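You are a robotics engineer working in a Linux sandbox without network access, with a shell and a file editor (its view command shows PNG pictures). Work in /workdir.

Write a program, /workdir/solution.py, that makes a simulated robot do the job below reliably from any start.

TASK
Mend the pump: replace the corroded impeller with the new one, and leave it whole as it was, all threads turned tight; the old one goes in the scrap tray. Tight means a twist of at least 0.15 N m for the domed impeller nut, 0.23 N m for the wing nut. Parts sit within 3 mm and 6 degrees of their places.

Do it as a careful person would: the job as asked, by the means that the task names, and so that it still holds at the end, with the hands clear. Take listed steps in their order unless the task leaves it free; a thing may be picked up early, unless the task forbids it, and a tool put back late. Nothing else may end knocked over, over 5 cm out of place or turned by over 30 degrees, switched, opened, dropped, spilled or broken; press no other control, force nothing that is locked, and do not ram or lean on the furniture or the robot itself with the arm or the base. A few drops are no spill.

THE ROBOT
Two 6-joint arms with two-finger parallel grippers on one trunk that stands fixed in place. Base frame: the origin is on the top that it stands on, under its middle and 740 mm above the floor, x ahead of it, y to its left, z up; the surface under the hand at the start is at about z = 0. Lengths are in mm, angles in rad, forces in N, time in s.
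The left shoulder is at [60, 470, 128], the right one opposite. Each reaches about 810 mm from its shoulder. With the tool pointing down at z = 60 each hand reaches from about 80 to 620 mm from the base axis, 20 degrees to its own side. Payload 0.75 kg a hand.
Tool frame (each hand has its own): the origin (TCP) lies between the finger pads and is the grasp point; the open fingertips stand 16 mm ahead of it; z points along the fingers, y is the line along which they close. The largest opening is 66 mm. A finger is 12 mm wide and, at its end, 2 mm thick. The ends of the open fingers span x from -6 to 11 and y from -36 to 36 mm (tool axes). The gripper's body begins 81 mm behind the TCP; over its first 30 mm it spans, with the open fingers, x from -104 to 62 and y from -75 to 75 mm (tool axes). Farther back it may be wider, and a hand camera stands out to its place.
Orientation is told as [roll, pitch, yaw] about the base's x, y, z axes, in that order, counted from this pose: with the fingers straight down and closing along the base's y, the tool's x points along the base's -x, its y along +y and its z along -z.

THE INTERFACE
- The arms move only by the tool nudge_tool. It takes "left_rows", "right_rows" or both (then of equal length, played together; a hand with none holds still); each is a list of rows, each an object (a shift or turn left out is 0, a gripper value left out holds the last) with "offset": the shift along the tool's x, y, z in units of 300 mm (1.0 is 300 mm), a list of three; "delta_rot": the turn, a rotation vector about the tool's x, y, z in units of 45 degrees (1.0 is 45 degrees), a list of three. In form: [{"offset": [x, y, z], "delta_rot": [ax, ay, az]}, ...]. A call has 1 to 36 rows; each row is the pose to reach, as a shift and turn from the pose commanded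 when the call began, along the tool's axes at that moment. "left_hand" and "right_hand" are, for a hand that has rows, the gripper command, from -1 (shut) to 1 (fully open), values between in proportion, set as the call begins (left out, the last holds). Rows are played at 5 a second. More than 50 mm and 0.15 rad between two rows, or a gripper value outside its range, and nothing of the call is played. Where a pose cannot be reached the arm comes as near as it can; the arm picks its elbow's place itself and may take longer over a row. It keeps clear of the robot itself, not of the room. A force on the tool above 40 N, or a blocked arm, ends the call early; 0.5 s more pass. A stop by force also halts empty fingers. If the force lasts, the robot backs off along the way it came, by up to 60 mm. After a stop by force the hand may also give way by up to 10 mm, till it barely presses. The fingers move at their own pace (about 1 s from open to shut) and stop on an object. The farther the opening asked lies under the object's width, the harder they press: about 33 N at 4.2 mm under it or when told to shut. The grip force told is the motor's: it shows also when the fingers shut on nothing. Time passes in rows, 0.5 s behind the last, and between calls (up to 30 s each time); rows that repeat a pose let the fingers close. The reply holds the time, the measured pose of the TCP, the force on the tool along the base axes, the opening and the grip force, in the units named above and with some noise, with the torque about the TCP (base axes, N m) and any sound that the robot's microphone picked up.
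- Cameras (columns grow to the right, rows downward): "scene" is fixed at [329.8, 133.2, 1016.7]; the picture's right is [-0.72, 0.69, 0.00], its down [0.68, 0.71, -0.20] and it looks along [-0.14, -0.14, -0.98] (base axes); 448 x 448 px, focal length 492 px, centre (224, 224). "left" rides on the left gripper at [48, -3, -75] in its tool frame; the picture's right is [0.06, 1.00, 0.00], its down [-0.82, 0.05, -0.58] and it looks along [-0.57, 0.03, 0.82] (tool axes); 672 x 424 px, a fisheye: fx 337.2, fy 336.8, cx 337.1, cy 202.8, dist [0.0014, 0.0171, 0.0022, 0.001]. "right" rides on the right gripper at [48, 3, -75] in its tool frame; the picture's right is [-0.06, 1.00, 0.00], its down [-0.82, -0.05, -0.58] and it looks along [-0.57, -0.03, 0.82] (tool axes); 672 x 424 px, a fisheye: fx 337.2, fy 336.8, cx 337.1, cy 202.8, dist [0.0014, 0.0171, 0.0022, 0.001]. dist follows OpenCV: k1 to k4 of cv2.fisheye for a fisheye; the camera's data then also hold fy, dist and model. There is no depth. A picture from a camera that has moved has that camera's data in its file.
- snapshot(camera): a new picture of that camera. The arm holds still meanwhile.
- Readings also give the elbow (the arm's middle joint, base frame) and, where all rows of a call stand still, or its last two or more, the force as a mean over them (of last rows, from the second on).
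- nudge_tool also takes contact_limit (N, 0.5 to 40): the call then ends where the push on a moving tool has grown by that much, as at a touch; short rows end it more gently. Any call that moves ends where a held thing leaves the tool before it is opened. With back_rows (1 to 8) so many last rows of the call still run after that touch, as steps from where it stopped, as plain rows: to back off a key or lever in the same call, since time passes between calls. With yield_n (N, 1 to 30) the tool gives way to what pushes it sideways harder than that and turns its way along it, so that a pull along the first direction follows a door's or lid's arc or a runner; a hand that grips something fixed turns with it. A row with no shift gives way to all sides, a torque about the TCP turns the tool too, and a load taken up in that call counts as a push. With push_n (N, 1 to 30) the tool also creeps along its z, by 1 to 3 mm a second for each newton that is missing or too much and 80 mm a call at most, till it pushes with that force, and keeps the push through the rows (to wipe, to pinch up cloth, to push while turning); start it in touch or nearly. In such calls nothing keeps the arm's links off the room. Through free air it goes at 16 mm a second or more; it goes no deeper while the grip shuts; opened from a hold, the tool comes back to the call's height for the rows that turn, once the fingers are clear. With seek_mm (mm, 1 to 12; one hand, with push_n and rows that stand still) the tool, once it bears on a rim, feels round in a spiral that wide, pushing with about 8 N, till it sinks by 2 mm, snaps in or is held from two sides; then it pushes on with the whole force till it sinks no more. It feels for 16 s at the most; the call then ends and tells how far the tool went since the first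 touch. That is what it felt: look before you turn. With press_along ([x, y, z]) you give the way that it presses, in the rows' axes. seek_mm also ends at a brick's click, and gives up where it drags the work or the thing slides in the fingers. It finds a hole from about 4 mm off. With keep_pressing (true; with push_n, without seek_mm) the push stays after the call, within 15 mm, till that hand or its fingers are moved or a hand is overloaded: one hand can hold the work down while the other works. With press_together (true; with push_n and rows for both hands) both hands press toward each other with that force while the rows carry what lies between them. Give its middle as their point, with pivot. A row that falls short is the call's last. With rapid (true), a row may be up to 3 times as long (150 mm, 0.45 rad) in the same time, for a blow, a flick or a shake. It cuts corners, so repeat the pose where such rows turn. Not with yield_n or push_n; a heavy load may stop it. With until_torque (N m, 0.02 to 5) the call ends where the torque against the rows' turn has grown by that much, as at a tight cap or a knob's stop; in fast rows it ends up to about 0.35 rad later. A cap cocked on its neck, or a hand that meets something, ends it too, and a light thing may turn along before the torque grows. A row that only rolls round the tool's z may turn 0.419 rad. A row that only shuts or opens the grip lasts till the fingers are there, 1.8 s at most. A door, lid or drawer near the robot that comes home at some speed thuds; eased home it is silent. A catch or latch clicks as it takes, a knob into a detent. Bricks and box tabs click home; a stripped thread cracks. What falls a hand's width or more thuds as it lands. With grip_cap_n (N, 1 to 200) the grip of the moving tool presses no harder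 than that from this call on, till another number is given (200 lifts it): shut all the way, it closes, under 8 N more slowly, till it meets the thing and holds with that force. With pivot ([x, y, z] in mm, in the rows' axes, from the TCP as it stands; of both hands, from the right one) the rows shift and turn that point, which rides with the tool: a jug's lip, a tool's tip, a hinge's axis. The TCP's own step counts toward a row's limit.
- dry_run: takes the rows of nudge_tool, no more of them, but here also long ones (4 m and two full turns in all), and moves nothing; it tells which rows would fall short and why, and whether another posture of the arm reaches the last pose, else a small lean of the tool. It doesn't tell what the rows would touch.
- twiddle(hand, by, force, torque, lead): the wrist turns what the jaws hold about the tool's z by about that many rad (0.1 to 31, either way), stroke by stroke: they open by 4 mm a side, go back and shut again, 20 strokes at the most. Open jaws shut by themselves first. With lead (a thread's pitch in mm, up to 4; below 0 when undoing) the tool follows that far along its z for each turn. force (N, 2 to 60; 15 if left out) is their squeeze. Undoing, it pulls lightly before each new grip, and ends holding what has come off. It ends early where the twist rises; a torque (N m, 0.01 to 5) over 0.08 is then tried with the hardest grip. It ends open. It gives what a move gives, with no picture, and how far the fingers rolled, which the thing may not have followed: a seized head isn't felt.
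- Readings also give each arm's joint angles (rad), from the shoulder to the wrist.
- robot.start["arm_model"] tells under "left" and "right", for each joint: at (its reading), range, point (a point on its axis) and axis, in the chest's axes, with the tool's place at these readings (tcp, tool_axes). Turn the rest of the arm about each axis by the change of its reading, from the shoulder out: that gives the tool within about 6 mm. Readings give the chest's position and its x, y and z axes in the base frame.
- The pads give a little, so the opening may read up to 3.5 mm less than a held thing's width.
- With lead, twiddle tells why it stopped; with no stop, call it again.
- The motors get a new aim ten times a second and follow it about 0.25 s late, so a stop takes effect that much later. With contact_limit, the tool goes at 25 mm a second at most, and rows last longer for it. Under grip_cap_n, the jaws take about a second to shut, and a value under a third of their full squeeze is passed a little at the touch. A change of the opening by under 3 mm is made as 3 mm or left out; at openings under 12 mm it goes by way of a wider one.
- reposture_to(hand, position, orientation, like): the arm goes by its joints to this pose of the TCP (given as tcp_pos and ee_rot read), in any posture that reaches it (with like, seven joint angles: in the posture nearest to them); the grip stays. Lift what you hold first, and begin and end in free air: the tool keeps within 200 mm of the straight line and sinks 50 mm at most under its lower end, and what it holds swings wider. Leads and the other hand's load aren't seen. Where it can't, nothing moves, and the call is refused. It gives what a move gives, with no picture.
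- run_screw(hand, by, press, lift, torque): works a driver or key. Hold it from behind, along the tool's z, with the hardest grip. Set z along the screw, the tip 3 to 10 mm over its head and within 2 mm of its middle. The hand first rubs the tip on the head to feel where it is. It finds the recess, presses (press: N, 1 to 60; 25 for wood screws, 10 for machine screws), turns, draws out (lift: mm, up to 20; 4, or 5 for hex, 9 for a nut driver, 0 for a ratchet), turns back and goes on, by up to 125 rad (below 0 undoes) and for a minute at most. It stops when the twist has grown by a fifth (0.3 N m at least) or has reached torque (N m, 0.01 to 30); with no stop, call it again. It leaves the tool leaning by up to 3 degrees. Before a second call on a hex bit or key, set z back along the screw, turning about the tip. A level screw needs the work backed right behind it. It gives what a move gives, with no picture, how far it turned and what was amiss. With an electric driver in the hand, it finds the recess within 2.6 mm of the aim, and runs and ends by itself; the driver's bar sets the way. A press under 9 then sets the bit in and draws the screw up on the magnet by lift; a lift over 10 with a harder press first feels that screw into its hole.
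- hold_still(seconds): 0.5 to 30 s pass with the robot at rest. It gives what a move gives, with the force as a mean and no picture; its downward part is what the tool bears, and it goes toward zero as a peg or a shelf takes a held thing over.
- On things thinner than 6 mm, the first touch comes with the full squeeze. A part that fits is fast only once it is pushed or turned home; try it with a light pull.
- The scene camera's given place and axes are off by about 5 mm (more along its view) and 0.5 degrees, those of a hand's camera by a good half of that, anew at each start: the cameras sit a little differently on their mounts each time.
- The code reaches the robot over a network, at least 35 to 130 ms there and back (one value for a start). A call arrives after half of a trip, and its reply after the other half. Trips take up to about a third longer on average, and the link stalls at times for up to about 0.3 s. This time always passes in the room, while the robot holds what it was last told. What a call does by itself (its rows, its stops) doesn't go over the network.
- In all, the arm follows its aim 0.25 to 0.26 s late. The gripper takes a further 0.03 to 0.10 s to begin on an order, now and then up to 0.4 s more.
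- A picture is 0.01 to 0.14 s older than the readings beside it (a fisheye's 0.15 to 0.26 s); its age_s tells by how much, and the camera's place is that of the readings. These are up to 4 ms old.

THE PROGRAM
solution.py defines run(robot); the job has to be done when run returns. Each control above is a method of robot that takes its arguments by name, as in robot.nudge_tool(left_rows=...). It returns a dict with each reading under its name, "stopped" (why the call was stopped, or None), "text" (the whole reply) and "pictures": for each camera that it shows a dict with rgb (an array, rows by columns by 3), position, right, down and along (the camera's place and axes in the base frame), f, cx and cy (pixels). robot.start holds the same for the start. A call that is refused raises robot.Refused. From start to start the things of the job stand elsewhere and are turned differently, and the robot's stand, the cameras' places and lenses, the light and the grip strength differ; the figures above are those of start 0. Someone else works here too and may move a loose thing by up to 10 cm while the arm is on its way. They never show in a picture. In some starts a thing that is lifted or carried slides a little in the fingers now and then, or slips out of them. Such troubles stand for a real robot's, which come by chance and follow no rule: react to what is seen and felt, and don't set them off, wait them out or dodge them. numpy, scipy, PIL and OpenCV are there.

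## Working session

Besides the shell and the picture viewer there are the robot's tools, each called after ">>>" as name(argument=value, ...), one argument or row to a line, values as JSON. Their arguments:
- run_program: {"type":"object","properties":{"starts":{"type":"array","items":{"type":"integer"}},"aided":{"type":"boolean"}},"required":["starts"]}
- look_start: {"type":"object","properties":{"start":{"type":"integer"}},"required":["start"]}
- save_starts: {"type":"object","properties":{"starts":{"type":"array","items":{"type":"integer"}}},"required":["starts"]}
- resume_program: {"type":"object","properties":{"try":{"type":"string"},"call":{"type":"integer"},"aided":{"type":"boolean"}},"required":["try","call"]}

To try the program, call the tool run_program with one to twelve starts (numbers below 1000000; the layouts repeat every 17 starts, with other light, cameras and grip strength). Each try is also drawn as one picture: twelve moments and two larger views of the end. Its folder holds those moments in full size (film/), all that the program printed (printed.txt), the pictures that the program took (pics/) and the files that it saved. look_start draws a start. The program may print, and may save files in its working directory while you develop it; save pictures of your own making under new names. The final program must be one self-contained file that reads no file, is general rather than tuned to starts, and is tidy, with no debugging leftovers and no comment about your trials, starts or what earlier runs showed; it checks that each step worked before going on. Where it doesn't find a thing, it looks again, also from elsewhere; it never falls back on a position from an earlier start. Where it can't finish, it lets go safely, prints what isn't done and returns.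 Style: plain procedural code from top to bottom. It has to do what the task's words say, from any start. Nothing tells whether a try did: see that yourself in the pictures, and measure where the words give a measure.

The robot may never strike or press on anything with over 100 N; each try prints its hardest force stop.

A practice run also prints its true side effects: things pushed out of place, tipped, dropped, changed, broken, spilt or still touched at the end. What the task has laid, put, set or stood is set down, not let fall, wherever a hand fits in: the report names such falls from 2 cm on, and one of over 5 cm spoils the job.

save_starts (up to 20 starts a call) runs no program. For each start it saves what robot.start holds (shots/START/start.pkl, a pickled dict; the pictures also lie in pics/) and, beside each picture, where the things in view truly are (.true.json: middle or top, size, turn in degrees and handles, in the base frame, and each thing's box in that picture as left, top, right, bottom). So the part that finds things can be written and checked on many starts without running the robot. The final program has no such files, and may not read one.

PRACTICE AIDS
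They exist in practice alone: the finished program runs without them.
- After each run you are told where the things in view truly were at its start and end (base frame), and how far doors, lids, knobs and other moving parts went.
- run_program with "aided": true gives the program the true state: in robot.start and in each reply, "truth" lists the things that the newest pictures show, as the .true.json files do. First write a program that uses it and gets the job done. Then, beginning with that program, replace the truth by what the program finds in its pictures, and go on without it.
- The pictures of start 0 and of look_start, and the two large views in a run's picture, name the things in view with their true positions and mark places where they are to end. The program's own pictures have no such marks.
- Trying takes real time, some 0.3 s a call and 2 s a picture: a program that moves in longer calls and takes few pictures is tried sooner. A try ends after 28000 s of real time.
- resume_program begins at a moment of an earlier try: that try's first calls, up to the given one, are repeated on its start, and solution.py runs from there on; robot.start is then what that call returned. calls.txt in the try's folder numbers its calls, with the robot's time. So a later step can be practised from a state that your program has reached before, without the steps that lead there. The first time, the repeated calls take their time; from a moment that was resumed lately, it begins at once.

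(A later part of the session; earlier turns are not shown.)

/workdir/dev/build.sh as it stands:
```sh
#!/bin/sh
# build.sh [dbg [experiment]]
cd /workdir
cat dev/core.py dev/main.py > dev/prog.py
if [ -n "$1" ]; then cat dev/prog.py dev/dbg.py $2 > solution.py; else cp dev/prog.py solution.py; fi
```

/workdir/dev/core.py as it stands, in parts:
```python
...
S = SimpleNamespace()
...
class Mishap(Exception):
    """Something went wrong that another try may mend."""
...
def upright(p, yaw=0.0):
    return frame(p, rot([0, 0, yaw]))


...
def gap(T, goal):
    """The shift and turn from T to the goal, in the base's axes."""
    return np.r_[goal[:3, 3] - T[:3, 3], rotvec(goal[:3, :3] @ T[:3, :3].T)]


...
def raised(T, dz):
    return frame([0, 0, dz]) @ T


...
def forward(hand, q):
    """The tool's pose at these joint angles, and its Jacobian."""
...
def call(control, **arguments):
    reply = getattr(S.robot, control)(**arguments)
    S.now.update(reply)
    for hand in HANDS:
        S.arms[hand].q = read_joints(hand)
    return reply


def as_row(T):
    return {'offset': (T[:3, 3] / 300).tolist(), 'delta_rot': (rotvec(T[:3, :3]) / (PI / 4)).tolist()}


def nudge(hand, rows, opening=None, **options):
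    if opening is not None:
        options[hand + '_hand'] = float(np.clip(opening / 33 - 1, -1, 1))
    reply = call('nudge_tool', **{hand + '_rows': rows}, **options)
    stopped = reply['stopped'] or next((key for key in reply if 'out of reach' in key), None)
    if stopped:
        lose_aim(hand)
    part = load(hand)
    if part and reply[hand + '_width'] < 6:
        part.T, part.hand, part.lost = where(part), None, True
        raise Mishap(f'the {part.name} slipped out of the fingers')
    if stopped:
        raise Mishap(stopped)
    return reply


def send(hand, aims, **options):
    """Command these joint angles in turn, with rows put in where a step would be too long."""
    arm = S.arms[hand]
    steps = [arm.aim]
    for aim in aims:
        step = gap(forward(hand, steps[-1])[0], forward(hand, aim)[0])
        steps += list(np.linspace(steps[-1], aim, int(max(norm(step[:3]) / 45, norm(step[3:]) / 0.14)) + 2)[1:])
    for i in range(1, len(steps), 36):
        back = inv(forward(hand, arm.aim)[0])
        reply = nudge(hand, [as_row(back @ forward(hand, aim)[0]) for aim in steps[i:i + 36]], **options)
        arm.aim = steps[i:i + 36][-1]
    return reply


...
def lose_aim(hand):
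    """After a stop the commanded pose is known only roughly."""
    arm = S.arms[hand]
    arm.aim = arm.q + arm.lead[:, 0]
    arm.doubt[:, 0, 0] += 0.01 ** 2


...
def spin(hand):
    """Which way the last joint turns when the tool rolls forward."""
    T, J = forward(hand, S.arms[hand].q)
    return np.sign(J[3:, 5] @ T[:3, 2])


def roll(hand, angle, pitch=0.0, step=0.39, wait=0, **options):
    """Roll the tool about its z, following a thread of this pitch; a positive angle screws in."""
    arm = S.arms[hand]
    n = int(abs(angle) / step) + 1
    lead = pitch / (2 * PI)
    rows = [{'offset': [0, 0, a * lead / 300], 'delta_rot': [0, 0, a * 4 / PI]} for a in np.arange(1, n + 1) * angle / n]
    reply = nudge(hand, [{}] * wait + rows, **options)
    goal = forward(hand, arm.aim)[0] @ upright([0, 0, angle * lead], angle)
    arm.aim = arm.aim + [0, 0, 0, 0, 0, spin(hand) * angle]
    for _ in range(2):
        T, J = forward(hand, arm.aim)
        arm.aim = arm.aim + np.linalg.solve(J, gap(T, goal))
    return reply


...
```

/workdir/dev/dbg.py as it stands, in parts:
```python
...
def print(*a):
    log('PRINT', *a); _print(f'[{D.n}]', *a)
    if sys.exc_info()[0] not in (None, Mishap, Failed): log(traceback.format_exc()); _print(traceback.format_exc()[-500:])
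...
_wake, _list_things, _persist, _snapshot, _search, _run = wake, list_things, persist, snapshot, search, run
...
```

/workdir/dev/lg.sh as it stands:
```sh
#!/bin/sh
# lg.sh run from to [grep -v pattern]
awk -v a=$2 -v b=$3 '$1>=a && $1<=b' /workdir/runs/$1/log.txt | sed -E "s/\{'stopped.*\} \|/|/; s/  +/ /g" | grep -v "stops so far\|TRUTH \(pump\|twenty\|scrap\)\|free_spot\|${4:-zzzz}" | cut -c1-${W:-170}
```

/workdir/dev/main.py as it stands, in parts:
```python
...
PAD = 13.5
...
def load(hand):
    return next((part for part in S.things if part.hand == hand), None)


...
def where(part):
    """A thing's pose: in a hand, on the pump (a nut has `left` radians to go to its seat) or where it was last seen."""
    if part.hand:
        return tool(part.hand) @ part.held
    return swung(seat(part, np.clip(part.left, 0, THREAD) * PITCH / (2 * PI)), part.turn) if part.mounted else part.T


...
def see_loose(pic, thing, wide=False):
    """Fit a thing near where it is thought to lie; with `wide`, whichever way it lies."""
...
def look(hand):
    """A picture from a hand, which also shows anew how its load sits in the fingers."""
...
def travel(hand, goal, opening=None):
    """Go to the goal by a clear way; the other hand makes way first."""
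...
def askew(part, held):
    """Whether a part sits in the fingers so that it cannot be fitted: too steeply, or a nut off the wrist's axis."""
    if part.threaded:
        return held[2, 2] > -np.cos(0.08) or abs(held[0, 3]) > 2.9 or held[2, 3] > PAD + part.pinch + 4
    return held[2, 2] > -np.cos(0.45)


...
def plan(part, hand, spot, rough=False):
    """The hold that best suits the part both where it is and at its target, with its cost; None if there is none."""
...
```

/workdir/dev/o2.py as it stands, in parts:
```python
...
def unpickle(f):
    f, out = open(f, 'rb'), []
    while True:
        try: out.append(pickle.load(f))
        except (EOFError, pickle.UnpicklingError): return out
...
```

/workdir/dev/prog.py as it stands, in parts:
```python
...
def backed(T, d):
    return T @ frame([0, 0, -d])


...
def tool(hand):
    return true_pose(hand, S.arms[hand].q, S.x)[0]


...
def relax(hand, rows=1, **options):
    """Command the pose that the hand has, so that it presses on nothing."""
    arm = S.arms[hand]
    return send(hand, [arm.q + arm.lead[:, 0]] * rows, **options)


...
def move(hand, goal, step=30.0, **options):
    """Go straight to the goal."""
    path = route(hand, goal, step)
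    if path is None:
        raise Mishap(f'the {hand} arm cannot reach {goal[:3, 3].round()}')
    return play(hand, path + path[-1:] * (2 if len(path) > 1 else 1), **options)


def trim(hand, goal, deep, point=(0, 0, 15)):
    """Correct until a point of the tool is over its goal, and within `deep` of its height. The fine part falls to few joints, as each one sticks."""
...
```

```bash
cd /workdir/dev; python - <<'E'
s=open('core.py').read()
def rep(a,b):
    global s
    assert s.count(a)==1,(a,s.count(a))
    s=s.replace(a,b)
rep('''def nudge(hand, rows, opening=None, **options):
    if opening is not None:
        options[hand + '_hand'] = float(np.clip(opening / 33 - 1, -1, 1))
    reply = call('nudge_tool', **{hand + '_rows': rows}, **options)
    stopped = reply['stopped'] or next((key for key in reply if 'out of reach' in key), None)
    if stopped:
        lose_aim(hand)
    part = load(hand)
    if part and reply[hand + '_width'] < 6:
        part.T, part.hand, part.lost = where(part), None, True
        raise Mishap(f'the {part.name} slipped out of the fingers')
''','''def nudge(hand, rows, aim, opening=None, **options):
    """Play rows that end at the joint angles `aim`, and check that the hand got through and still has its load."""
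    if opening is not None:
        options[hand + '_hand'] = float(np.clip(opening / 33 - 1, -1, 1))
    part, width = load(hand), S.now[hand + '_width']
    reply = call('nudge_tool', **{hand + '_rows': rows}, **options)
    S.arms[hand].aim = aim
    stopped = reply['stopped'] or next((key for key in reply if 'out of reach' in key), None)
    if stopped:
        lose_aim(hand)
    if part and reply[hand + '_width'] < 2:
        part.T, part.hand, part.lost = where(part), None, True
        raise Mishap(f'the {part.name} slipped out of the fingers')
    if part and reply[hand + '_width'] < 6 < width:
        part.held = raised(part.held, 8)
        raise Mishap(f'the {part.name} has all but slipped out of the fingers')
''')
rep('''        back = inv(forward(hand, arm.aim)[0])
        reply = nudge(hand, [as_row(back @ forward(hand, aim)[0]) for aim in steps[i:i + 36]], **options)
        arm.aim = steps[i:i + 36][-1]
''','''        back, some = inv(forward(hand, arm.aim)[0]), steps[i:i + 36]
        reply = nudge(hand, [as_row(back @ forward(hand, aim)[0]) for aim in some], some[-1], **options)
''')
rep('''    reply = nudge(hand, [{}] * wait + rows, **options)
    goal = forward(hand, arm.aim)[0] @ upright([0, 0, angle * lead], angle)
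    arm.aim = arm.aim + [0, 0, 0, 0, 0, spin(hand) * angle]
    for _ in range(2):
        T, J = forward(hand, arm.aim)
        arm.aim = arm.aim + np.linalg.solve(J, gap(T, goal))
    return reply
''','''    goal = forward(hand, arm.aim)[0] @ upright([0, 0, angle * lead], angle)
    aim = arm.aim + [0, 0, 0, 0, 0, spin(hand) * angle]
    for _ in range(2):
        T, J = forward(hand, aim)
        aim = aim + np.linalg.solve(J, gap(T, goal))
    return nudge(hand, [{}] * wait + rows, aim, **options)
''')
open('core.py','w').write(s)
E
grep -n "nudge(" *.py | grep -v "^core\|^main_\|^prog\|^plain\|^base\|^e[0-9]" | head; grep "==== step" ../runs/049_start319/log.txt | tail -3; grep "==== step" ../runs/046_start201/log.txt | tail -3; echo "RESUME = ('049_start319', 0)" > /dev/null
```

```text
x10.py:34:    r = nudge(h, [{}] * 3, push_n=6, seek_mm=3); show(h, 'seek'); extra(r); lose_aim(h); print(apply(inv(pump_pose()) @ tool(h), off)); tr('dome', h)
x11.py:5:    nudge(h, [{}] * 4); sh(h, 'still')
x11.py:6:    grip(h, 34); nudge(h, [{}] * 4); sh(h, 'open')
x11.py:13:        nudge(h, [{}] * 4); sh(h, 'still')
x11.py:26:        roll(h, .15, 1.25); nudge(h, [{}] * 2); sh(h, f'turn{k}')
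x15.py:10:            if k: roll(h, s * PI / 2); nudge(h, [{}])
x21.py:16:                nudge(hand, [as_row(inv(tool(hand)) @ frame(rng.normal(0, 6, 3) * [1, 1, 0]) @ tool(hand) @ frame(R=rot([0, rng.normal(0, .06), 0])))] + [{}] * 2, 66)
x23.py:16:                nudge(hand, [as_row(inv(tool(hand)) @ frame(rng.normal(0, 6, 3) * [1, 1, 0]) @ tool(hand) @ frame(R=rot([0, rng.normal(0, .06), 0])))] + [{}] * 2, 66)
x30.py:15:                nudge(hand, [{}] * 6, 66)
x9.py:28:        r = nudge(h, [{}] * 3, push_n=10, seek_mm=3); show(h, 'seek'); extra(r); lose_aim(h); tr('new', h)
 436  820.4  ======== step 8 push_on casing cpu 67
 487  903.2  ======== step 9 screw_on wing nut cpu 75
 503  940.9  ======== step 10 clear_away cpu 81
 504  891.6  ======== step 9 screw_on wing nut cpu 62
 610 1093.3  ======== step 10 screw_on wing nut cpu 82
 710 1266.4  ======== step 11 clear_away cpu 89
```

```bash
cd /workdir/dev; printf "RESUME = ('049_start319', 487)\n" > x31.py; ./build.sh dbg dev/x31.py; cat xd.py xe.py x30.py
```

```text
def drop_test(parts, seed, near=(0.0, 0.75)):
    rng = np.random.default_rng(seed)
    def ready(part): fetch(part, None, [S.main] if part.threaded else HANDS)
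    for k, part in enumerate(parts):
        log(f'======== drop {k} {part.name}')
        pickle.dump((D.n, 50 + k, {k: v for k, v in vars(S).items() if k not in ('robot', 'now')}), open('states.pkl', 'ab'))
        try:
            _persist(ready, part)
            hand = part.hand; s = rng.uniform(*near)
            home_spot = free_spot(part, [S.main])
            p = (1 - s) * home_spot + s * seat(part)[:3, 3]; p[2] = level(part) if s > 0.3 else rng.uniform(90, level(part))
            try: travel(hand, frame(p, tool(hand)[:3, :3]))
            except Mishap as m: print('slip on the way', m)
            if part.hand:
                part.T, part.hand, part.lost = where(part), None, True
                nudge(hand, [as_row(inv(tool(hand)) @ frame(rng.normal(0, 6, 3) * [1, 1, 0]) @ tool(hand) @ frame(R=rot([0, rng.normal(0, .06), 0])))] + [{}] * 2, 66)
            log('DROPPED at', part.T[:3, 3]); t0 = S.now['t']
            _persist(ready, part)
            print(f'drop {k} {part.name}: recovered in {S.now["t"] - t0:.0f} s', [v for n, v in D.truth.items() if part.name.split()[0] in n][0][-1])
            _persist(put_aside, part, [S.main])
        except Failed as f:
            print(f'drop {k} {part.name}: FAILED {f}')
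            pickle.dump((D.n, 80 + k, {k: v for k, v in vars(S).items() if k not in ('robot', 'now')}), open('states.pkl', 'ab'))
            try: _persist(clear_away)
            except Failed: raise SystemExit
    raise SystemExit
def edge_drops(part, cases):
    def ready(part): fetch(part, None, [S.main] if part.threaded else HANDS)
    name = {'new': 'new impeller', 'cor': 'corroded impeller', 'cas': 'blue pump casing', 'dom': 'domed impeller nut', 'win': 'wing nut'}[part.name[:3]]
    for k, (angle, r, foot) in enumerate(cases):
        log(f'======== drop {k} {part.name}')
        pickle.dump((D.n, 50 + k, {k: v for k, v in vars(S).items() if k not in ('robot', 'now')}), open('states.pkl', 'ab'))
        try:
            _persist(ready, part)
            hand = part.hand; d = np.array([np.cos(np.radians(angle)), np.sin(np.radians(angle)), 0])
            at = lambda r: frame(r * d) @ at_height(seat(part), foot) @ inv(part.held)
            try: travel(hand, at(r))
            except Mishap as m: print('slip on the way', m)
            if part.hand:
                part.T, part.hand, part.lost = where(part), None, True
                nudge(hand, [{}] * 6, 66)
            snapshot('scene'); t0 = S.now['t']; known = D.truth[name][-1]
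            print(f'drop {k} {angle} r {r} foot {foot}: lands at', (np.array(known[:3]) - [*np.round(D.truth['corroded impeller'][0][:2] if part is S.old else PUMP), 0]), 'tilt', known[4])
            _persist(ready, part)
            print(f'   recovered in {S.now["t"] - t0:.0f} s')
        except Failed as f:
            print(f'drop {k} {part.name}: FAILED {f}', D.truth[name][-1])
            pickle.dump((D.n, 80 + k, {k: v for k, v in vars(S).items() if k not in ('robot', 'now')}), open('states.pkl', 'ab'))
            raise SystemExit
    raise SystemExit
def edge_drops(part, cases):
    def ready(part): fetch(part, None, [S.main] if part.threaded else HANDS)
    name = {'new': 'new impeller', 'cor': 'corroded impeller', 'cas': 'blue pump casing', 'dom': 'domed impeller nut', 'win': 'wing nut'}[part.name[:3]]
    for k, (angle, r, foot) in enumerate(cases):
        log(f'======== drop {k} {part.name}')
        pickle.dump((D.n, 50 + k, {k: v for k, v in vars(S).items() if k not in ('robot', 'now')}), open('states.pkl', 'ab'))
        try:
            _persist(ready, part)
            hand = part.hand; d = np.array([np.cos(np.radians(angle)), np.sin(np.radians(angle)), 0])
            at = lambda r: frame(r * d) @ at_height(seat(part), foot) @ inv(part.held)
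            try: travel(hand, at(r))
            except Mishap as m: print('slip on the way', m)
            if part.hand:
                part.T, part.hand, part.lost = where(part), None, True
                nudge(hand, [{}] * 6, 66)
            snapshot('scene'); t0 = S.now['t']; known = D.truth[name][-1]
            print(f'drop {k} {angle} r {r} foot {foot}: lands at', (np.array(known[:3]) - [*np.round(D.truth['corroded impeller'][0][:2] if part is S.old else PUMP), 0]), 'tilt', known[4])
            _persist(ready, part)
            print(f'   recovered in {S.now["t"] - t0:.0f} s')
        except Failed as f:
            print(f'drop {k} {part.name}: FAILED {f}', D.truth[name][-1])
            pickle.dump((D.n, 80 + k, {k: v for k, v in vars(S).items() if k not in ('robot', 'now')}), open('states.pkl', 'ab'))
            raise SystemExit
    raise SystemExit
PUMP = (140, -70)
RESUME = ('046_start221', 287, 6)
def prepare(): edge_drops(S.new, [(-42, 48, 104), (-42, 60, 104), (-42, 30, 143), (-42, 16, 143), (-42, 48, 160), (-42, 60, 160), (-42, 30, 160), (-42, 16, 160)])
```

>>> resume_program(
  try="049_start319",
  call=487,
  aided=true,
)

```text
start 319: the program ran to its end; ended at 1466 s after 278 calls; force stops 0; side effects: none; picture: runs/050_start319/film.png
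truly, at the start (base frame, mm): new impeller middle [174.0, 224.0, 10.0], turned 54.0 degrees; blue pump casing middle [172.0, 70.0, 125.0], turned -90.0 degrees; domed impeller nut middle [160.0, 70.0, 136.0], turned -90.0 degrees; wing nut middle [160.0, 128.0, 138.0], turned -90.0 degrees; wing nut middle [160.0, 12.0, 138.0], turned -90.0 degrees; corroded impeller middle [160.0, 70.0, 117.0], turned -90.0 degrees; scrap top [167.0, -306.0, 4.0], turned -62.0 degrees; pump leaflet middle [430.0, 74.0, 133.0], turned -106.0 degrees; scrap tray middle [167.0, -306.0, 16.0], turned -62.0 degrees; twenty tooth gear middle [400.0, 350.0, 10.0], turned -82.0 degrees
truly, at the end (base frame, mm): blue pump casing middle [172.0, 70.0, 125.0], turned -90.0 degrees; domed impeller nut middle [160.0, 70.0, 136.0], turned 26.0 degrees; wing nut middle [160.0, 128.0, 138.0], turned 12.0 degrees; wing nut middle [160.0, 12.0, 138.0], turned 135.0 degrees; corroded impeller middle [170.0, -308.0, 14.0], turned -150.0 degrees; scrap top [167.0, -306.0, 4.0], turned -62.0 degrees; twenty tooth gear middle [400.0, 350.0, 10.0], turned -82.0 degrees; scrap tray middle [167.0, -306.0, 16.0], turned -62.0 degrees; pump leaflet middle [430.0, 74.0, 133.0], turned -106.0 degrees
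[500] Mishap: the wing nut has slid in the fingers.
[502] Mishap: the wing nut slipped out of the fingers.
[513] Mishap: the wing nut is not where it was.
[765] The pump is mended.
end t 1465.7 calls 765 cpu 92
```

```bash
cd /workdir/dev; W=200 ./lg.sh 050_start319 498 575 "fit \|stroke\|shut_on\|trim\|TRUTH \(blue\|dom\|cor\)" | head -120
```

```text
 499 929.2 TRUTH wing nut (161.0, 13.0, 153.0, 49.0, 0)
 499 930.7 - travel left [171.8 12.2 167.6] yaw 45.0 lean 0.0 => None | l [171.7 12.8 166.6] yaw 44.9 lean 0.1 q6 2.06 F [-0.4, -3.0, 0.6] T [-0.02, -0.02, 0.05] w 15.7 g 33.1
 500 930.7 PRINT Mishap: the wing nut has slid in the fingers.
 500 930.7 > back_off
 501 930.7 TRUTH wing nut (161.0, 13.0, 176.0, 49.0, 0)
 501 933.1 - target_now wing nut None => None 
 501 933.1 > put_aside wing nut [left]
 501 933.1 - target_now wing nut [ 60. 220. 0.] => [ 60. 220. 0.] yaw 30.0 lean 0.0 
 501 933.1 > hover wing nut [ 60. 220. 0.] yaw 30.0 lean 0.0 60
 502 933.1 TRUTH wing nut (131.0, 287.0, 11.0, -60.0, 0)
 502 933.1 TRUTH wing nut (242.0, 77.0, 7.0, -71.0, 121)
 502 933.1 !! stopped in row 5 (left hand): the held thing left the tool; the commanded pose is now the measured one ['heard: thud', 'stopped in row 5 (left hand): the held thing left the tool; the co
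 502 935.5 PRINT Mishap: the wing nut slipped out of the fingers.
 502 935.5 > back_off
 502 935.5 > hunt wing nut
 503 940.4 - travel left [310. 399.5 320. ] yaw -0.0 lean 0.0 => None | l [301.9 397.9 323.6] yaw 0.2 lean 1.4 q6 0.23 F [0.1, -1.6, -1.2] T [0.04, 0.02, -0.01] w 0.0 g 22.0
 504 943.8 - travel right [232.9 -11.5 225. ] yaw 21.9 lean 0.0 66 => None | r [238.7 -16.5 218.4] yaw 21.8 lean 1.5 q6 0.83 F [-1.4, -2.9, -1.8] T [0.01, 0.02, 0.01] w 66.0 g 0.1
 505 943.8 - find wing nut [pic505] [] [260.8 -0.3 170.6] 200 => True 
 505 943.8 > inspect wing nut
 506 956.4 - travel right [ 310. -399.5 320. ] yaw -0.0 lean 0.0 => None | r [ 308.4 -395.7 327.9] yaw 0.2 lean 1.6 q6 0.29 F [0.4, 0.1, -1.1] T [0.01, 0.02, -0.01] w 66.0 g 0.1
 507 960.6 - travel left [264.8 99. 61.5] yaw 60.0 lean 28.6 42 => None | l [270.3 98.7 53.1] yaw 59.4 lean 27.9 q6 1.47 F [0.8, -0.4, 1.1] T [0.04, -0.01, 0.0] w 42.2 g 0.0
 508 960.6 - see_loose pic508 wing nut => True 
 508 960.6 - plan wing nut left None => [None, inf] 
 508 960.6 - plan wing nut left [ 60. 220. 0.] False => [ns, 42.83] 
 508 960.6 > take wing nut left ns
 510 982.2 - travel left [280.4 87.6 65.9] yaw -161.6 lean 25.8 47 => None | l [281.8 85.7 66.3] yaw -161.6 lean 26.0 q6 -2.14 F [0.0, 0.1, -0.7] T [0.0, 0.02, -0.01] w 47.2 g 0.0
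 511 982.2 - see_loose pic511 wing nut => True 
 512 992.5 - travel left [269.8 85.7 28.7] yaw -159.5 lean 40.3 47 => None | l [270.7 85.9 29.4] yaw -159.4 lean 40.1 q6 -2.29 F [-0.1, -0.5, 0.8] T [0.02, 0.01, -0.03] w 47.2 g 0.1
 513 992.5 - see_loose pic513 wing nut => False 
 513 992.5 PRINT Mishap: the wing nut is not where it was.
 513 992.5 > back_off
 515 996.9 > hunt wing nut
 516 1000.8 - travel left [278.6 68.4 225. ] yaw 160.9 lean 0.0 66 => None | l [276.1 70.1 224.3] yaw 160.6 lean 0.6 q6 -2.46 F [-0.8, 2.6, -1.9] T [-0.03, 0.01, 0.0] w 66.0 g 0.1
 517 1000.8 - find wing nut [pic517] [] [250.2 78.3 7.1] 200 => True 
 517 1000.8 > inspect wing nut
 519 1015.1 - travel left [266. 102.9 58.7] yaw 60.0 lean 28.6 42 => None | l [268.6 102.5 59.6] yaw 60.6 lean 28.7 q6 1.46 F [0.9, 0.4, 1.2] T [0.06, -0.04, -0.02] w 42.0 g 0.2
 520 1015.1 - see_loose pic520 wing nut => True 
 520 1015.1 - plan wing nut left None => [None, inf] 
 520 1015.1 - plan wing nut left [ 60. 220. 0.] False => [None, inf] 
 520 1015.1 - plan wing nut left [ 60. 220. 0.] True => [ns, 42.91] 
 520 1015.1 > take wing nut left ns
 522 1037.6 - travel left [284.5 87. 61.3] yaw -165.0 lean 34.4 48.07 => None | l [284.1 86.7 60.6] yaw -164.9 lean 34.5 q6 -2.26 F [0.4, -0.3, 1.0] T [0.04, 0.02, 0.01] w 48.0 g 0.0
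 523 1037.6 - see_loose pic523 wing nut => True 
 524 1047.4 - travel left [263.9 82.4 32.3] yaw -165.1 lean 34.4 48.07 => None | l [265.8 82.8 32.3] yaw -165.1 lean 34.3 q6 -2.27 F [0.7, -0.2, 1.2] T [0.0, 0.02, 0.02] w 48.0 g 0.1
 525 1047.4 - see_loose pic525 wing nut => True 
 533 1055.0 TRUTH wing nut (241.0, 79.0, 7.0, -69.0, 120)
 535 1056.6 TRUTH wing nut (264.0, 85.0, 42.0, -69.0, 120)
 535 1058.6 - target_now wing nut None => None 
 535 1058.6 > put_aside wing nut [left]
 535 1058.6 - target_now wing nut [ 60. 220. 0.] => [ 51.3 215. 8.3] yaw 120.0 lean 90.0 
 535 1058.6 > hover wing nut [ 51.3 215. 8.3] yaw 120.0 lean 90.0 60
 536 1058.6 TRUTH wing nut (131.0, 287.0, 11.0, -60.0, 0)
 536 1058.6 TRUTH wing nut (49.0, 223.0, 66.0, -60.0, 93)
 536 1064.4 - travel left [ 59.3 219.6 80.7] yaw -155.0 lean 8.9 => None | l [ 57.2 222. 79.6] yaw -155.1 lean 8.4 q6 -1.38 F [0.6, -0.3, -0.2] T [0.05, -0.02, 0.0] w 32.8 g 33.3
 537 1064.4 > set_down wing nut [ 51.3 215. 8.3] yaw 120.0 lean 90.0
 537 1064.4 > hover wing nut [ 51.3 215. 8.3] yaw 120.0 lean 90.0 14
 538 1064.4 TRUTH wing nut (56.0, 220.0, 22.0, -60.0, 94)
 538 1066.3 - travel left [ 59.5 220. 35.2] yaw -154.6 lean 8.5 => None | l [ 64.4 218.8 34.4] yaw -154.4 lean 8.6 q6 -1.45 F [-0.2, -1.2, 0.1] T [0.09, -0.02, 0.01] w 32.8 g 33.1
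 540 1066.3 TRUTH wing nut (52.0, 221.0, 13.0, -60.0, 94)
 541 1068.0 TRUTH wing nut (131.0, 287.0, 11.0, -60.0, 0)
 541 1068.0 TRUTH wing nut (52.0, 220.0, 8.0, -60.0, 94)
 542 1069.3 TRUTH wing nut (53.0, 220.0, 8.0, -61.0, 106)
 543 1070.7 TRUTH wing nut (53.0, 219.0, 8.0, -60.0, 106)
 543 1072.1 - press left 4.50 => None | l [ 61.2 218.2 19. ] yaw -154.0 lean 8.5 q6 -1.44 F [1.4, 5.9, 20.8] T [0.05, -0.13, 0.09] w 32.8 g 32.7
 543 1072.1 > release wing nut
 544 1072.1 TRUTH wing nut (131.0, 287.0, 11.0, -60.0, 0)
 545 1073.0 TRUTH wing nut (51.0, 217.0, 8.0, -58.0, 90)
 547 1076.2 - see_loose pic547 wing nut => True 
 547 1076.2 - plan wing nut left None => [None, inf] 
 547 1076.2 - plan wing nut left [ 60. 220. 0.] False => [ns, 11.16] 
 547 1076.2 > take wing nut left ns
 548 1092.5 - travel left [ 91.5 236.4 58.2] yaw 32.2 lean 29.8 47 => None | l [ 89.8 236. 58.6] yaw 32.2 lean 30.3 q6 1.07 F [0.2, -1.5, 1.1] T [0.01, 0.03, 0.01] w 46.9 g 0.0
 549 1092.5 - see_loose pic549 wing nut => True 
 550 1097.1 - travel left [ 77.9 227.4 27.9] yaw 32.5 lean 29.8 47 => None | l [ 79.8 225. 28. ] yaw 32.7 lean 30.0 q6 1.02 F [0.3, -0.6, 0.5] T [0.03, 0.05, 0.0] w 46.9 g 0.1
 551 1097.1 - see_loose pic551 wing nut => True 
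 560 1105.6 TRUTH wing nut (51.0, 213.0, 8.0, -57.0, 90)
 562 1107.2 TRUTH wing nut (65.0, 223.0, 46.0, -57.0, 90)
 562 1109.3 - target_now wing nut None => None 
 562 1109.3 > put_aside wing nut [left]
 562 1109.3 - target_now wing nut [ 60. 220. 0.] => [ 57.4 218.6 2.5] yaw 120.3 lean 17.2 
 562 1109.3 > hover wing nut [ 57.4 218.6 2.5] yaw 120.3 lean 17.2 60
 563 1109.3 TRUTH wing nut (131.0, 287.0, 11.0, -60.0, 0)
 563 1109.3 TRUTH wing nut (50.0, 221.0, 71.0, -40.0, 8)
 563 1113.9 - travel left [ 53.4 216.2 90.3] yaw 27.3 lean 49.9 => None | l [ 55. 218.3 87.2] yaw 28.2 lean 51.5 q6 2.58 F [0.2, 0.8, -0.6] T [-0.02, 0.03, 0.0] w 31.5 g 32.9
 564 1113.9 > set_down wing nut [ 57.4 218.6 2.5] yaw 120.3 lean 17.2
 564 1113.9 > hover wing nut [ 57.4 218.6 2.5] yaw 120.3 lean 17.2 14
 565 1113.9 TRUTH wing nut (50.0, 220.0, 28.0, -40.0, 10)
 565 1115.8 - travel left [ 54.4 216.6 44.3] yaw 28.7 lean 50.0 => None | l [ 55.6 217.4 44.7] yaw 28.7 lean 50.1 q6 2.64 F [-0.4, -0.3, 0.5] T [0.04, -0.01, -0.06] w 31.5 g 32.9
 567 1115.8 TRUTH wing nut (48.0, 217.0, 18.0, -39.0, 10)
 568 1117.5 TRUTH wing nut (131.0, 287.0, 11.0, -60.0, 0)
 568 1117.5 TRUTH wing nut (48.0, 217.0, 13.0, -38.0, 10)
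 569 1118.9 TRUTH wing nut (48.0, 217.0, 12.0, -38.0, 9)
 569 1120.3 - press left 4.50 => None | l [ 54.7 215. 28.5] yaw 29.9 lean 50.1 q6 2.66 F [-3.6, -1.9, 13.1] T [-0.05, 0.04, -0.02] w 31.3 g 32.6
 569 1120.3 > release wing nut
 570 1120.3 TRUTH wing nut (49.0, 217.0, 12.0, -38.0, 9)
 571 1121.2 TRUTH wing nut (131.0, 287.0, 11.0, -60.0, 0)
 571 1121.2 TRUTH wing nut (47.0, 217.0, 11.0, -37.0, 0)
 573 1124.4 - see_loose pic573 wing nut => True 
 573 1124.4 - plan wing nut left None => [ns, 1.55] 
 573 1124.4 > take wing nut left ns
 575 1138.8 - travel left [ 58. 217.3 68.8] yaw 142.0 lean 0.0 42 => None | l [ 56.6 218.2 68.1] yaw 141.5 lean 0.5 q6 -2.27 F [-1.4, -0.8, 1.4] T [-0.02, -0.03, 0.04] w 42.3 g 0.2
```

```bash
cd /workdir/dev; python - <<'E'
s=open('main.py').read()
a="held[2, 3] > PAD + part.pinch + 4"
assert s.count(a)==1
open('main.py','w').write(s.replace(a,"held[2, 3] > PAD + part.pinch + 7"))
E
cat > x32.py <<'E'
RESUME = ('049_start319', 487)
def regrip_high(part, dz):
    hand = S.main
    def ready():
        ways = plan(part, hand, None); T = where(part); hold = ways[0]
        travel(hand, backed(T @ hold.T, 30), 42); see_loose(look(hand), part); T = where(part)
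        goal = backed(T @ hold.T, dz); move(hand, goal, 6); trim(hand, goal, 0.5)
        part.hand, part.held = hand, inv(hold.T)
        try: relax(hand, 5, opening=0)
        except Mishap as m: print('test:', m)
        move(hand, raised(tool(hand), 40), 10)
        look(hand); print('test: held', part.held[:3, 3], S.now[hand + '_width'])
    _persist(ready)
_persist2 = persist
def persist(step, *a):
    if step is screw_on and a[0] is not S.dome and hasattr(D, 'skip'): regrip_high(a[0], 5.5 if a[0] is S.wings[0] else 10.5)
    return _persist2(step, *a)
E
./build.sh dbg dev/x32.py
```

```text
(no output)
```

>>> resume_program(
  try="049_start319",
  call=487,
  aided=true,
)

```text
start 319: the program ran to its end; ended at 1018 s after 48 calls; force stops 1, the hardest at 40 N; side effects: none; picture: runs/051_start319/film.png
truly, at the start (base frame, mm): new impeller middle [174.0, 224.0, 10.0], turned 54.0 degrees; blue pump casing middle [172.0, 70.0, 125.0], turned -90.0 degrees; domed impeller nut middle [160.0, 70.0, 136.0], turned -90.0 degrees; wing nut middle [160.0, 128.0, 138.0], turned -90.0 degrees; wing nut middle [160.0, 12.0, 138.0], turned -90.0 degrees; corroded impeller middle [160.0, 70.0, 117.0], turned -90.0 degrees; scrap top [167.0, -306.0, 4.0], turned -62.0 degrees; pump leaflet middle [430.0, 74.0, 133.0], turned -106.0 degrees; scrap tray middle [167.0, -306.0, 16.0], turned -62.0 degrees; twenty tooth gear middle [400.0, 350.0, 10.0], turned -82.0 degrees
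truly, at the end (base frame, mm): blue pump casing middle [172.0, 70.0, 125.0], turned -90.0 degrees; domed impeller nut middle [160.0, 70.0, 136.0], turned 26.0 degrees; wing nut middle [130.0, 285.0, 11.0], turned -68.0 degrees; wing nut middle [151.0, 287.0, 9.0], turned -8.0 degrees; corroded impeller middle [170.0, -308.0, 14.0], turned -150.0 degrees; scrap top [167.0, -306.0, 4.0], turned -62.0 degrees; twenty tooth gear middle [400.0, 350.0, 10.0], turned -82.0 degrees; scrap tray middle [167.0, -306.0, 16.0], turned -62.0 degrees; pump leaflet middle [430.0, 74.0, 133.0], turned -106.0 degrees
[497] test: held [-0.7  0.5 25.8] 15.4
[498] Mishap: the wing nut slipped out of the fingers.
[513] Mishap: stopped in row 2 (left hand): the force on the tool passed its limit at 40 N (the readings are from after the stop); the commanded pose is now the measured one.
[524] Mishap: the wing nut slipped out of the fingers.
[530] Stopped: no hand can get at the wing nut. Not done: screw a wing nut on; screw a wing nut on.
end t 1017.8 calls 535 cpu 32
```

```bash
cd /workdir/dev; W=200 ./lg.sh 051_start319 494 531 "TRUTH \(blue\|dom\|cor\)" | head -120
```

```text
 494 919.0 - trim left [258.4 249.8 25.7] yaw 29.8 lean 0.0 0.50 => None | miss [ 0.1 0.1 -0.4 0.3 1.1 1. ]
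 495 919.0 TRUTH wing nut (248.0, 248.0, 11.0, 30.0, 0)
 496 920.5 TRUTH wing nut (246.0, 250.0, 50.0, 30.0, 0)
 497 922.5 TRUTH wing nut (131.0, 287.0, 11.0, -60.0, 0)
 497 922.5 fit WING_NUT pic497 score 0.62 n 165 [255.9 250.8 40.8] yaw 29.9 lean 0.5 off [-0.3 0.3 -4.8 0.6 0.3 0.8]
 497 922.5 fit WING_NUT pic497 score 0.68 n 165 [256.8 251.4 38.8] yaw 29.8 lean 0.7 off 
 497 922.5 PRINT test: held [-0.7 0.5 25.8] 15.4
 497 922.5 ======== step 9 screw_on wing nut cpu 2
 497 922.5 - target_now wing nut None => [171.8 12. 127. ] yaw 0.1 lean 0.0 
 497 922.5 - sweep wing nut => 3.93 
 497 922.5 > line_up wing nut <lambda> 142.00
 498 922.5 TRUTH wing nut (184.0, 358.0, 8.0, 94.0, 90)
 498 922.5 !! stopped in row 7 (left hand): the held thing left the tool; the commanded pose is now the measured one ['heard: thud', 'stopped in row 7 (left hand): the held thing left the tool; the co
 498 925.4 PRINT Mishap: the wing nut slipped out of the fingers.
 498 925.4 > back_off
 498 925.4 > hunt wing nut
 499 928.0 - travel left [252.3 184.6 225. ] yaw 82.5 lean 0.0 66 => None | l [251.5 185. 224.6] yaw 82.3 lean 0.0 q6 2.37 F [-1.6, 1.5, -0.6] T [-0.02, 0.03, -0.03] w 65.7 g 0.0
 500 928.0 fit WING_NUT pic500 score 0.00 n 0 [142.1 286.5 1.5] yaw -59.9 lean 0.0 off [-0. 0. -0. 0. 0. -0.]
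 500 928.0 fit IMPELLER pic500 score 0.00 n 0 [171.7 70. 107. ] yaw -89.9 lean 0.0 off [ 0. -0. 0. 0. 0. 0.]
 500 928.0 fit WING_NUT pic500 score 0.69 n 182 [183.9 361.6 6.6] yaw 179.8 lean 89.7 off 
 500 928.0 - find wing nut [pic500] [] [256.3 214.3 171. ] 200 => True 
 500 928.0 > inspect wing nut
 501 933.7 - travel left [193.9 361.6 64.7] yaw 90.0 lean 0.0 42 => None | l [193.9 360.6 63.6] yaw 90.1 lean 0.5 q6 2.19 F [0.7, -0.5, 0.4] T [0.02, -0.01, -0.04] w 41.7 g 0.1
 502 933.7 fit WING_NUT pic502 score 0.00 n 0 [142.1 286.5 1.5] yaw -59.9 lean 0.0 off [-0. 0. -0. 0. -0. 0.]
 502 933.7 fit IMPELLER pic502 score 0.00 n 0 [171.7 70. 107. ] yaw -89.9 lean 0.0 off [-0. -0. 0. -0. -0. -0.]
 502 933.7 fit WING_NUT pic502 score 0.53 n 168 [183.9 359.2 8.4] yaw -179.9 lean 89.4 off [-1.4 2.5 -0. -0.2 1.1 2.3]
 502 933.7 fit WING_NUT pic502 score 0.57 n 174 [183.6 358.9 7.4] yaw -176.8 lean 90.0 off 
 502 933.7 - see_loose pic502 wing nut => True 
 502 933.7 - plan wing nut left None => [None, inf] 
 502 933.7 - plan wing nut left [ 60. 220. 0.] False => [ns, 10.73] 
 502 933.7 > take wing nut left ns
 504 950.3 - travel left [242.1 362.2 51.1] yaw -176.8 lean 47.0 47 => None | l [242.1 357.6 55.1] yaw -176.7 lean 47.1 q6 -2.94 F [0.4, 0.2, 1.0] T [0.02, 0.04, 0.03] w 46.7 g 0.1
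 505 950.3 fit WING_NUT pic505 score 0.85 n 28 [141.2 289. 0.9] yaw -59.8 lean 0.1 off [-2.5 0.5 -0.6 -0. 0. 0. ]
 505 950.3 fit IMPELLER pic505 score 0.00 n 0 [171.7 70. 107. ] yaw -89.9 lean 0.0 off [ 0. 0. 0. -0. 0. 0.]
 505 950.3 fit WING_NUT pic505 score 0.44 n 195 [183.4 358.9 8.6] yaw -177.3 lean 90.0 off [ 0.2 1.2 -0.3 -0.1 -0.3 -1.8]
 505 950.3 fit WING_NUT pic505 score 0.71 n 194 [183. 358.9 8.5] yaw -176.5 lean 90.0 off 
 505 950.3 - see_loose pic505 wing nut => True 
 506 954.8 - travel left [216.8 357.3 28.7] yaw -176.5 lean 47.9 47 => None | l [218.7 357.5 29.3] yaw -176.2 lean 47.6 q6 -2.76 F [0.2, -0.3, 0.9] T [0.01, 0.08, -0.03] w 46.7 g 0.2
 507 954.8 fit WING_NUT pic507 score 0.00 n 0 [142.1 286.5 1.5] yaw -59.9 lean 0.0 off [ 0. 0. 0. -0. -0. 0.]
 507 954.8 fit IMPELLER pic507 score 0.00 n 0 [171.7 70. 107. ] yaw -89.9 lean 0.0 off [ 0. -0. 0. 0. -0. 0.]
 507 954.8 fit WING_NUT pic507 score 0.71 n 191 [183.7 358.7 8.8] yaw -176.2 lean 89.9 off [-0.1 0.3 0.7 0.1 0. 1. ]
 507 954.8 - see_loose pic507 wing nut => True 
 513 960.5 !! stopped in row 2 (left hand): the force on the tool passed its limit at 40 N (the readings are from after the stop); the commanded pose is now the measured one ['stopped in row 2 (left h
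 513 961.8 PRINT Mishap: stopped in row 2 (left hand): the force on the tool passed its limit at 40 N (the readings are from after the stop); the commanded pose is now the measured one.
 513 961.8 > back_off
 515 966.2 - plan wing nut left None => [None, inf] 
 515 966.2 - plan wing nut left [ 60. 220. 0.] False => [ns, 10.73] 
 515 966.2 > take wing nut left ns
 516 970.5 - travel left [242.1 362.4 52.5] yaw -176.4 lean 47.0 47 => None | l [242.1 362. 51.5] yaw -176.3 lean 47.2 q6 -2.94 F [-1.7, -0.4, 1.5] T [0.01, 0.03, 0.0] w 47.4 g 0.0
 517 970.5 fit WING_NUT pic517 score 0.90 n 18 [141.6 288.7 0.7] yaw -59.9 lean 0.1 off [-2.1 0.6 -0.8 -0.1 -0. 0. ]
 517 970.5 fit IMPELLER pic517 score 0.00 n 0 [171.7 70. 107. ] yaw -89.9 lean 0.0 off [ 0. -0. 0. 0. 0. -0.]
 517 970.5 fit WING_NUT pic517 score 0.71 n 193 [183.3 358.5 8.2] yaw -176.5 lean 89.9 off [-0.4 -0.5 -0.4 -0. 0.1 0.6]
 517 970.5 fit WING_NUT pic517 score 0.71 n 193 [183.4 358.6 8.2] yaw -176.9 lean 89.9 off 
 517 970.5 - see_loose pic517 wing nut => True 
 518 975.1 - travel left [216.9 360.7 28.7] yaw -176.3 lean 47.0 47 => None | l [215.9 361.1 28.7] yaw -176.2 lean 47.2 q6 -2.96 F [-0.2, 0.7, 0.8] T [0.01, 0.03, 0.01] w 47.4 g 0.1
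 519 975.1 fit WING_NUT pic519 score 0.00 n 0 [142.1 286.5 1.5] yaw -59.9 lean 0.0 off [-0. 0. 0. 0. 0. -0.]
 519 975.1 fit IMPELLER pic519 score 0.00 n 0 [171.7 70. 107. ] yaw -89.9 lean 0.0 off [-0. 0. -0. 0. -0. -0.]
 519 975.1 fit WING_NUT pic519 score 0.72 n 192 [183.6 358.8 8.7] yaw -176.1 lean 89.9 off [ 0.4 0.4 0.3 0.1 -0.1 0.7]
 519 975.1 - see_loose pic519 wing nut => True 
 520 976.9 - trim left [205.5 360.2 18.3] yaw -176.4 lean 47.0 1.00 => None | miss [-0.2 0.3 -0.4 -0. -0.2 0.1]
 521 976.9 TRUTH wing nut (184.0, 357.0, 9.0, 93.0, 90)
 521 978.5 - shut_on left 33 2.50 => None l [205.3 359.1 18.6] yaw -176.3 lean 47.2 q6 -2.97 F [-0.6, 0.1, 0.3] T [-0.04, -0.05, -0.01] w 31.3 g 32.4
 522 978.5 fit WING_NUT pic522 score 0.64 n 153 [184.3 357.9 8.9] yaw -177.0 lean 89.7 off [-0.7 0.8 0.3 -0.3 0.4 1. ]
 522 978.5 fit WING_NUT pic522 score 0.65 n 154 [184.6 357.8 8.9] yaw -177.0 lean 89.3 off 
 523 978.5 TRUTH wing nut (213.0, 358.0, 40.0, 93.0, 89)
 523 980.6 - target_now wing nut None => None 
 523 980.6 > put_aside wing nut [left]
 523 980.6 - target_now wing nut [ 60. 220. 0.] => [ 58.5 219.8 1.2] yaw 120.3 lean 8.6 
 523 980.6 > hover wing nut [ 58.5 219.8 1.2] yaw 120.3 lean 8.6 60
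 524 980.6 TRUTH wing nut (151.0, 287.0, 10.0, -9.0, 83)
 524 980.6 !! stopped in row 8 (left hand): the held thing left the tool; the commanded pose is now the measured one ['stopped in row 8 (left hand): the held thing left the tool; the commanded pose is
 524 984.1 PRINT Mishap: the wing nut slipped out of the fingers.
 524 984.1 > back_off
 525 984.1 TRUTH wing nut (151.0, 287.0, 9.0, -8.0, 85)
 526 988.8 > hunt wing nut
 527 991.2 - travel left [186.4 299. 225. ] yaw 165.7 lean 0.0 66 => None | l [187.5 298.3 224.5] yaw 166.0 lean 0.3 q6 -2.50 F [-1.0, 0.7, -1.2] T [-0.02, 0.01, 0.03] w 65.6 g 0.0
 528 991.2 TRUTH wing nut (130.0, 285.0, 11.0, -68.0, 0)
 528 991.2 fit WING_NUT pic528 score 0.68 n 193 [141.2 286.9 1.8] yaw -67.0 lean 0.7 off [-0.8 -0.4 0.2 -0.5 -0.4 -7.1]
 528 991.2 fit IMPELLER pic528 score 0.11 n 270 [177.5 71. 105.2] yaw -88.8 lean 0.2 off [-1. 5.9 -1.8 -0.1 -0.1 1. ]
 528 991.2 fit WING_NUT pic528 score 0.71 n 164 [164.1 299.3 14.5] yaw -97.7 lean 89.8 off 
 528 991.2 - find wing nut [pic528] [] [157.3 306.3 65.3] 200 => True 
 528 991.2 > inspect wing nut
 529 996.5 - travel left [162.8 289.4 72.4] yaw 150.0 lean 0.0 42 => None | l [163.6 291.3 72.4] yaw 149.5 lean 0.5 q6 -2.67 F [1.1, 0.8, 0.9] T [0.0, 0.02, 0.0] w 41.6 g 0.0
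 530 996.5 fit WING_NUT pic530 score 0.36 n 193 [140.5 285.5 2.3] yaw -60.0 lean 0.9 off [ 0.2 -1.9 0.8 0.6 0.6 -0.1]
 530 996.5 fit IMPELLER pic530 score 0.00 n 0 [171.7 70. 107. ] yaw -89.9 lean 0.0 off [ 0. -0. 0. -0. 0. 0.]
 530 996.5 fit WING_NUT pic530 score 0.51 n 133 [163.6 298. 12.5] yaw -98.5 lean 89.6 off [ 0.5 -2. 1.3 0.5 0. -0.9]
 530 996.5 fit WING_NUT pic530 score 0.53 n 143 [163.8 298.3 12.2] yaw -103.6 lean 88.9 off 
 530 996.5 fit WING_NUT pic530 score 0.58 n 144 [164. 298.7 10. ] yaw -125.6 lean 85.3 off 
 530 996.5 fit WING_NUT pic530 score 0.51 n 147 [162.8 297.9 10. ] yaw -66.4 lean 84.6 off 
 530 996.5 fit WING_NUT pic530 score 0.63 n 139 [164. 298.3 12.8] yaw -120.5 lean 85.0 off 
 530 996.5 fit WING_NUT pic530 score 0.63 n 142 [164.1 298.3 12.8] yaw -120.8 lean 84.9 off 
 530 996.5 - see_loose pic530 wing nut => True 
 530 996.5 - plan wing nut left None => [None, inf] 
 530 996.5 - plan wing nut left [ 60. 220. 0.] False => [None, inf] 
 530 996.5 - plan wing nut left [ 60. 220. 0.] True => [None, inf] 
 530 996.5 PRINT Stopped: no hand can get at the wing nut. Not done: screw a wing nut on; screw a wing nut on.
 530 996.5 ======== step 10 clear_away cpu 32
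 530 996.5 > back_off
```

```bash
cd /workdir/dev; python - <<'E'
from o2 import *
R = unpickle('/workdir/runs/051_start319/replies.pkl')
for n,name,a,r in R:
    if 505<n<522 and name!='snapshot':
        rows=a['left_rows']; print(n,len(rows),np.array(rows[-1].get('offset',[0,0,0]))*300,np.array(rows[-1].get('delta_rot',[0,0,0]))*45,r['left_tcp_pos'],r['left_wrist_force'],r['left_width'],r['left_joint angles'])
E
```

```text
506 5 [ 2.73 -0.76 35.85] [ 7.55 -0.22 -8.52] [210.0, 359.6, 34.5] [0.2, -0.3, 0.9] 46.7 [0.401, 0.283, 0.0, 2.189, 0.216, 1.513, -2.766]
508 5 [-0.15  1.12 16.2 ] [-0.11 -0.19  0.66] [203.0, 360.2, 27.6] [8.7, 1.5, 17.5] 45.9 [0.408, 0.286, 0.0, 2.218, 0.223, 1.48, -2.773]
509 2 [-0.38  0.04  2.85] [ 0.09 -0.06 -0.67] [202.7, 360.2, 27.5] [10.7, 2.3, 20.8] 45.7 [0.407, 0.279, 0.0, 2.224, 0.223, 1.473, -2.773]
510 2 [-0.27  0.    2.13] [ 0.17 -0.21 -0.04] [202.5, 360.3, 27.5] [13.9, 3.5, 24.8] 45.6 [0.405, 0.278, 0.0, 2.227, 0.227, 1.47, -2.773]
511 2 [-0.19 -0.01  1.77] [ 0.22 -0.18 -0.01] [202.5, 360.4, 27.8] [14.6, 3.6, 27.1] 45.5 [0.405, 0.278, 0.0, 2.227, 0.227, 1.47, -2.773]
512 2 [-0.13  0.04  1.65] [ 0.22 -0.16  0.  ] [202.5, 360.4, 27.7] [16.6, 4.8, 33.5] 45.3 [0.403, 0.276, 0.0, 2.229, 0.229, 1.468, -2.773]
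513 2 [-0.15  0.04  1.54] [ 0.21 -0.17  0.01] [202.5, 360.4, 27.8] [2.9, 0.8, 5.5] 46.3 [0.401, 0.278, 0.0, 2.227, 0.229, 1.47, -2.773]
514 4 [0. 0. 0.] [ 0. -0.  0.] [202.7, 365.0, 29.2] [2.0, 5.4, 6.0] 57.3 [0.394, 0.278, 0.0, 2.229, 0.213, 1.48, -2.773]
515 11 [-36.52 -10.17 -36.  ] [0.82 0.54 0.04] [203.4, 364.7, 77.6] [0.2, 0.1, -0.8] 58.4 [0.398, 0.145, 0.0, 2.192, 0.209, 1.641, -2.737]
516 5 [38.53  5.33 -6.66] [-7.39 -0.91  7.98] [233.1, 363.2, 56.3] [-1.7, -0.4, 1.5] 47.4 [0.3, 0.25, 0.0, 2.129, 0.257, 1.588, -2.944]
518 5 [-4.04 -1.53 39.4 ] [ 0.46 -0.75  0.08] [206.8, 362.5, 33.7] [-0.2, 0.7, 0.8] 47.4 [0.323, 0.253, 0.0, 2.241, 0.281, 1.473, -2.964]
520 5 [ 0.52 -0.13 14.79] [ 0.19  0.13 -0.03] [196.7, 361.4, 23.8] [3.5, 0.6, 4.2] 47.3 [0.34, 0.262, 0.0, 2.279, 0.291, 1.424, -2.967]
521 5 [ 1.14  0.8  -4.69] [-0.21  0.76 -0.12] [196.2, 360.7, 23.7] [-0.6, 0.1, 0.3] 31.3 [0.342, 0.262, 0.0, 2.279, 0.293, 1.422, -2.969]
```

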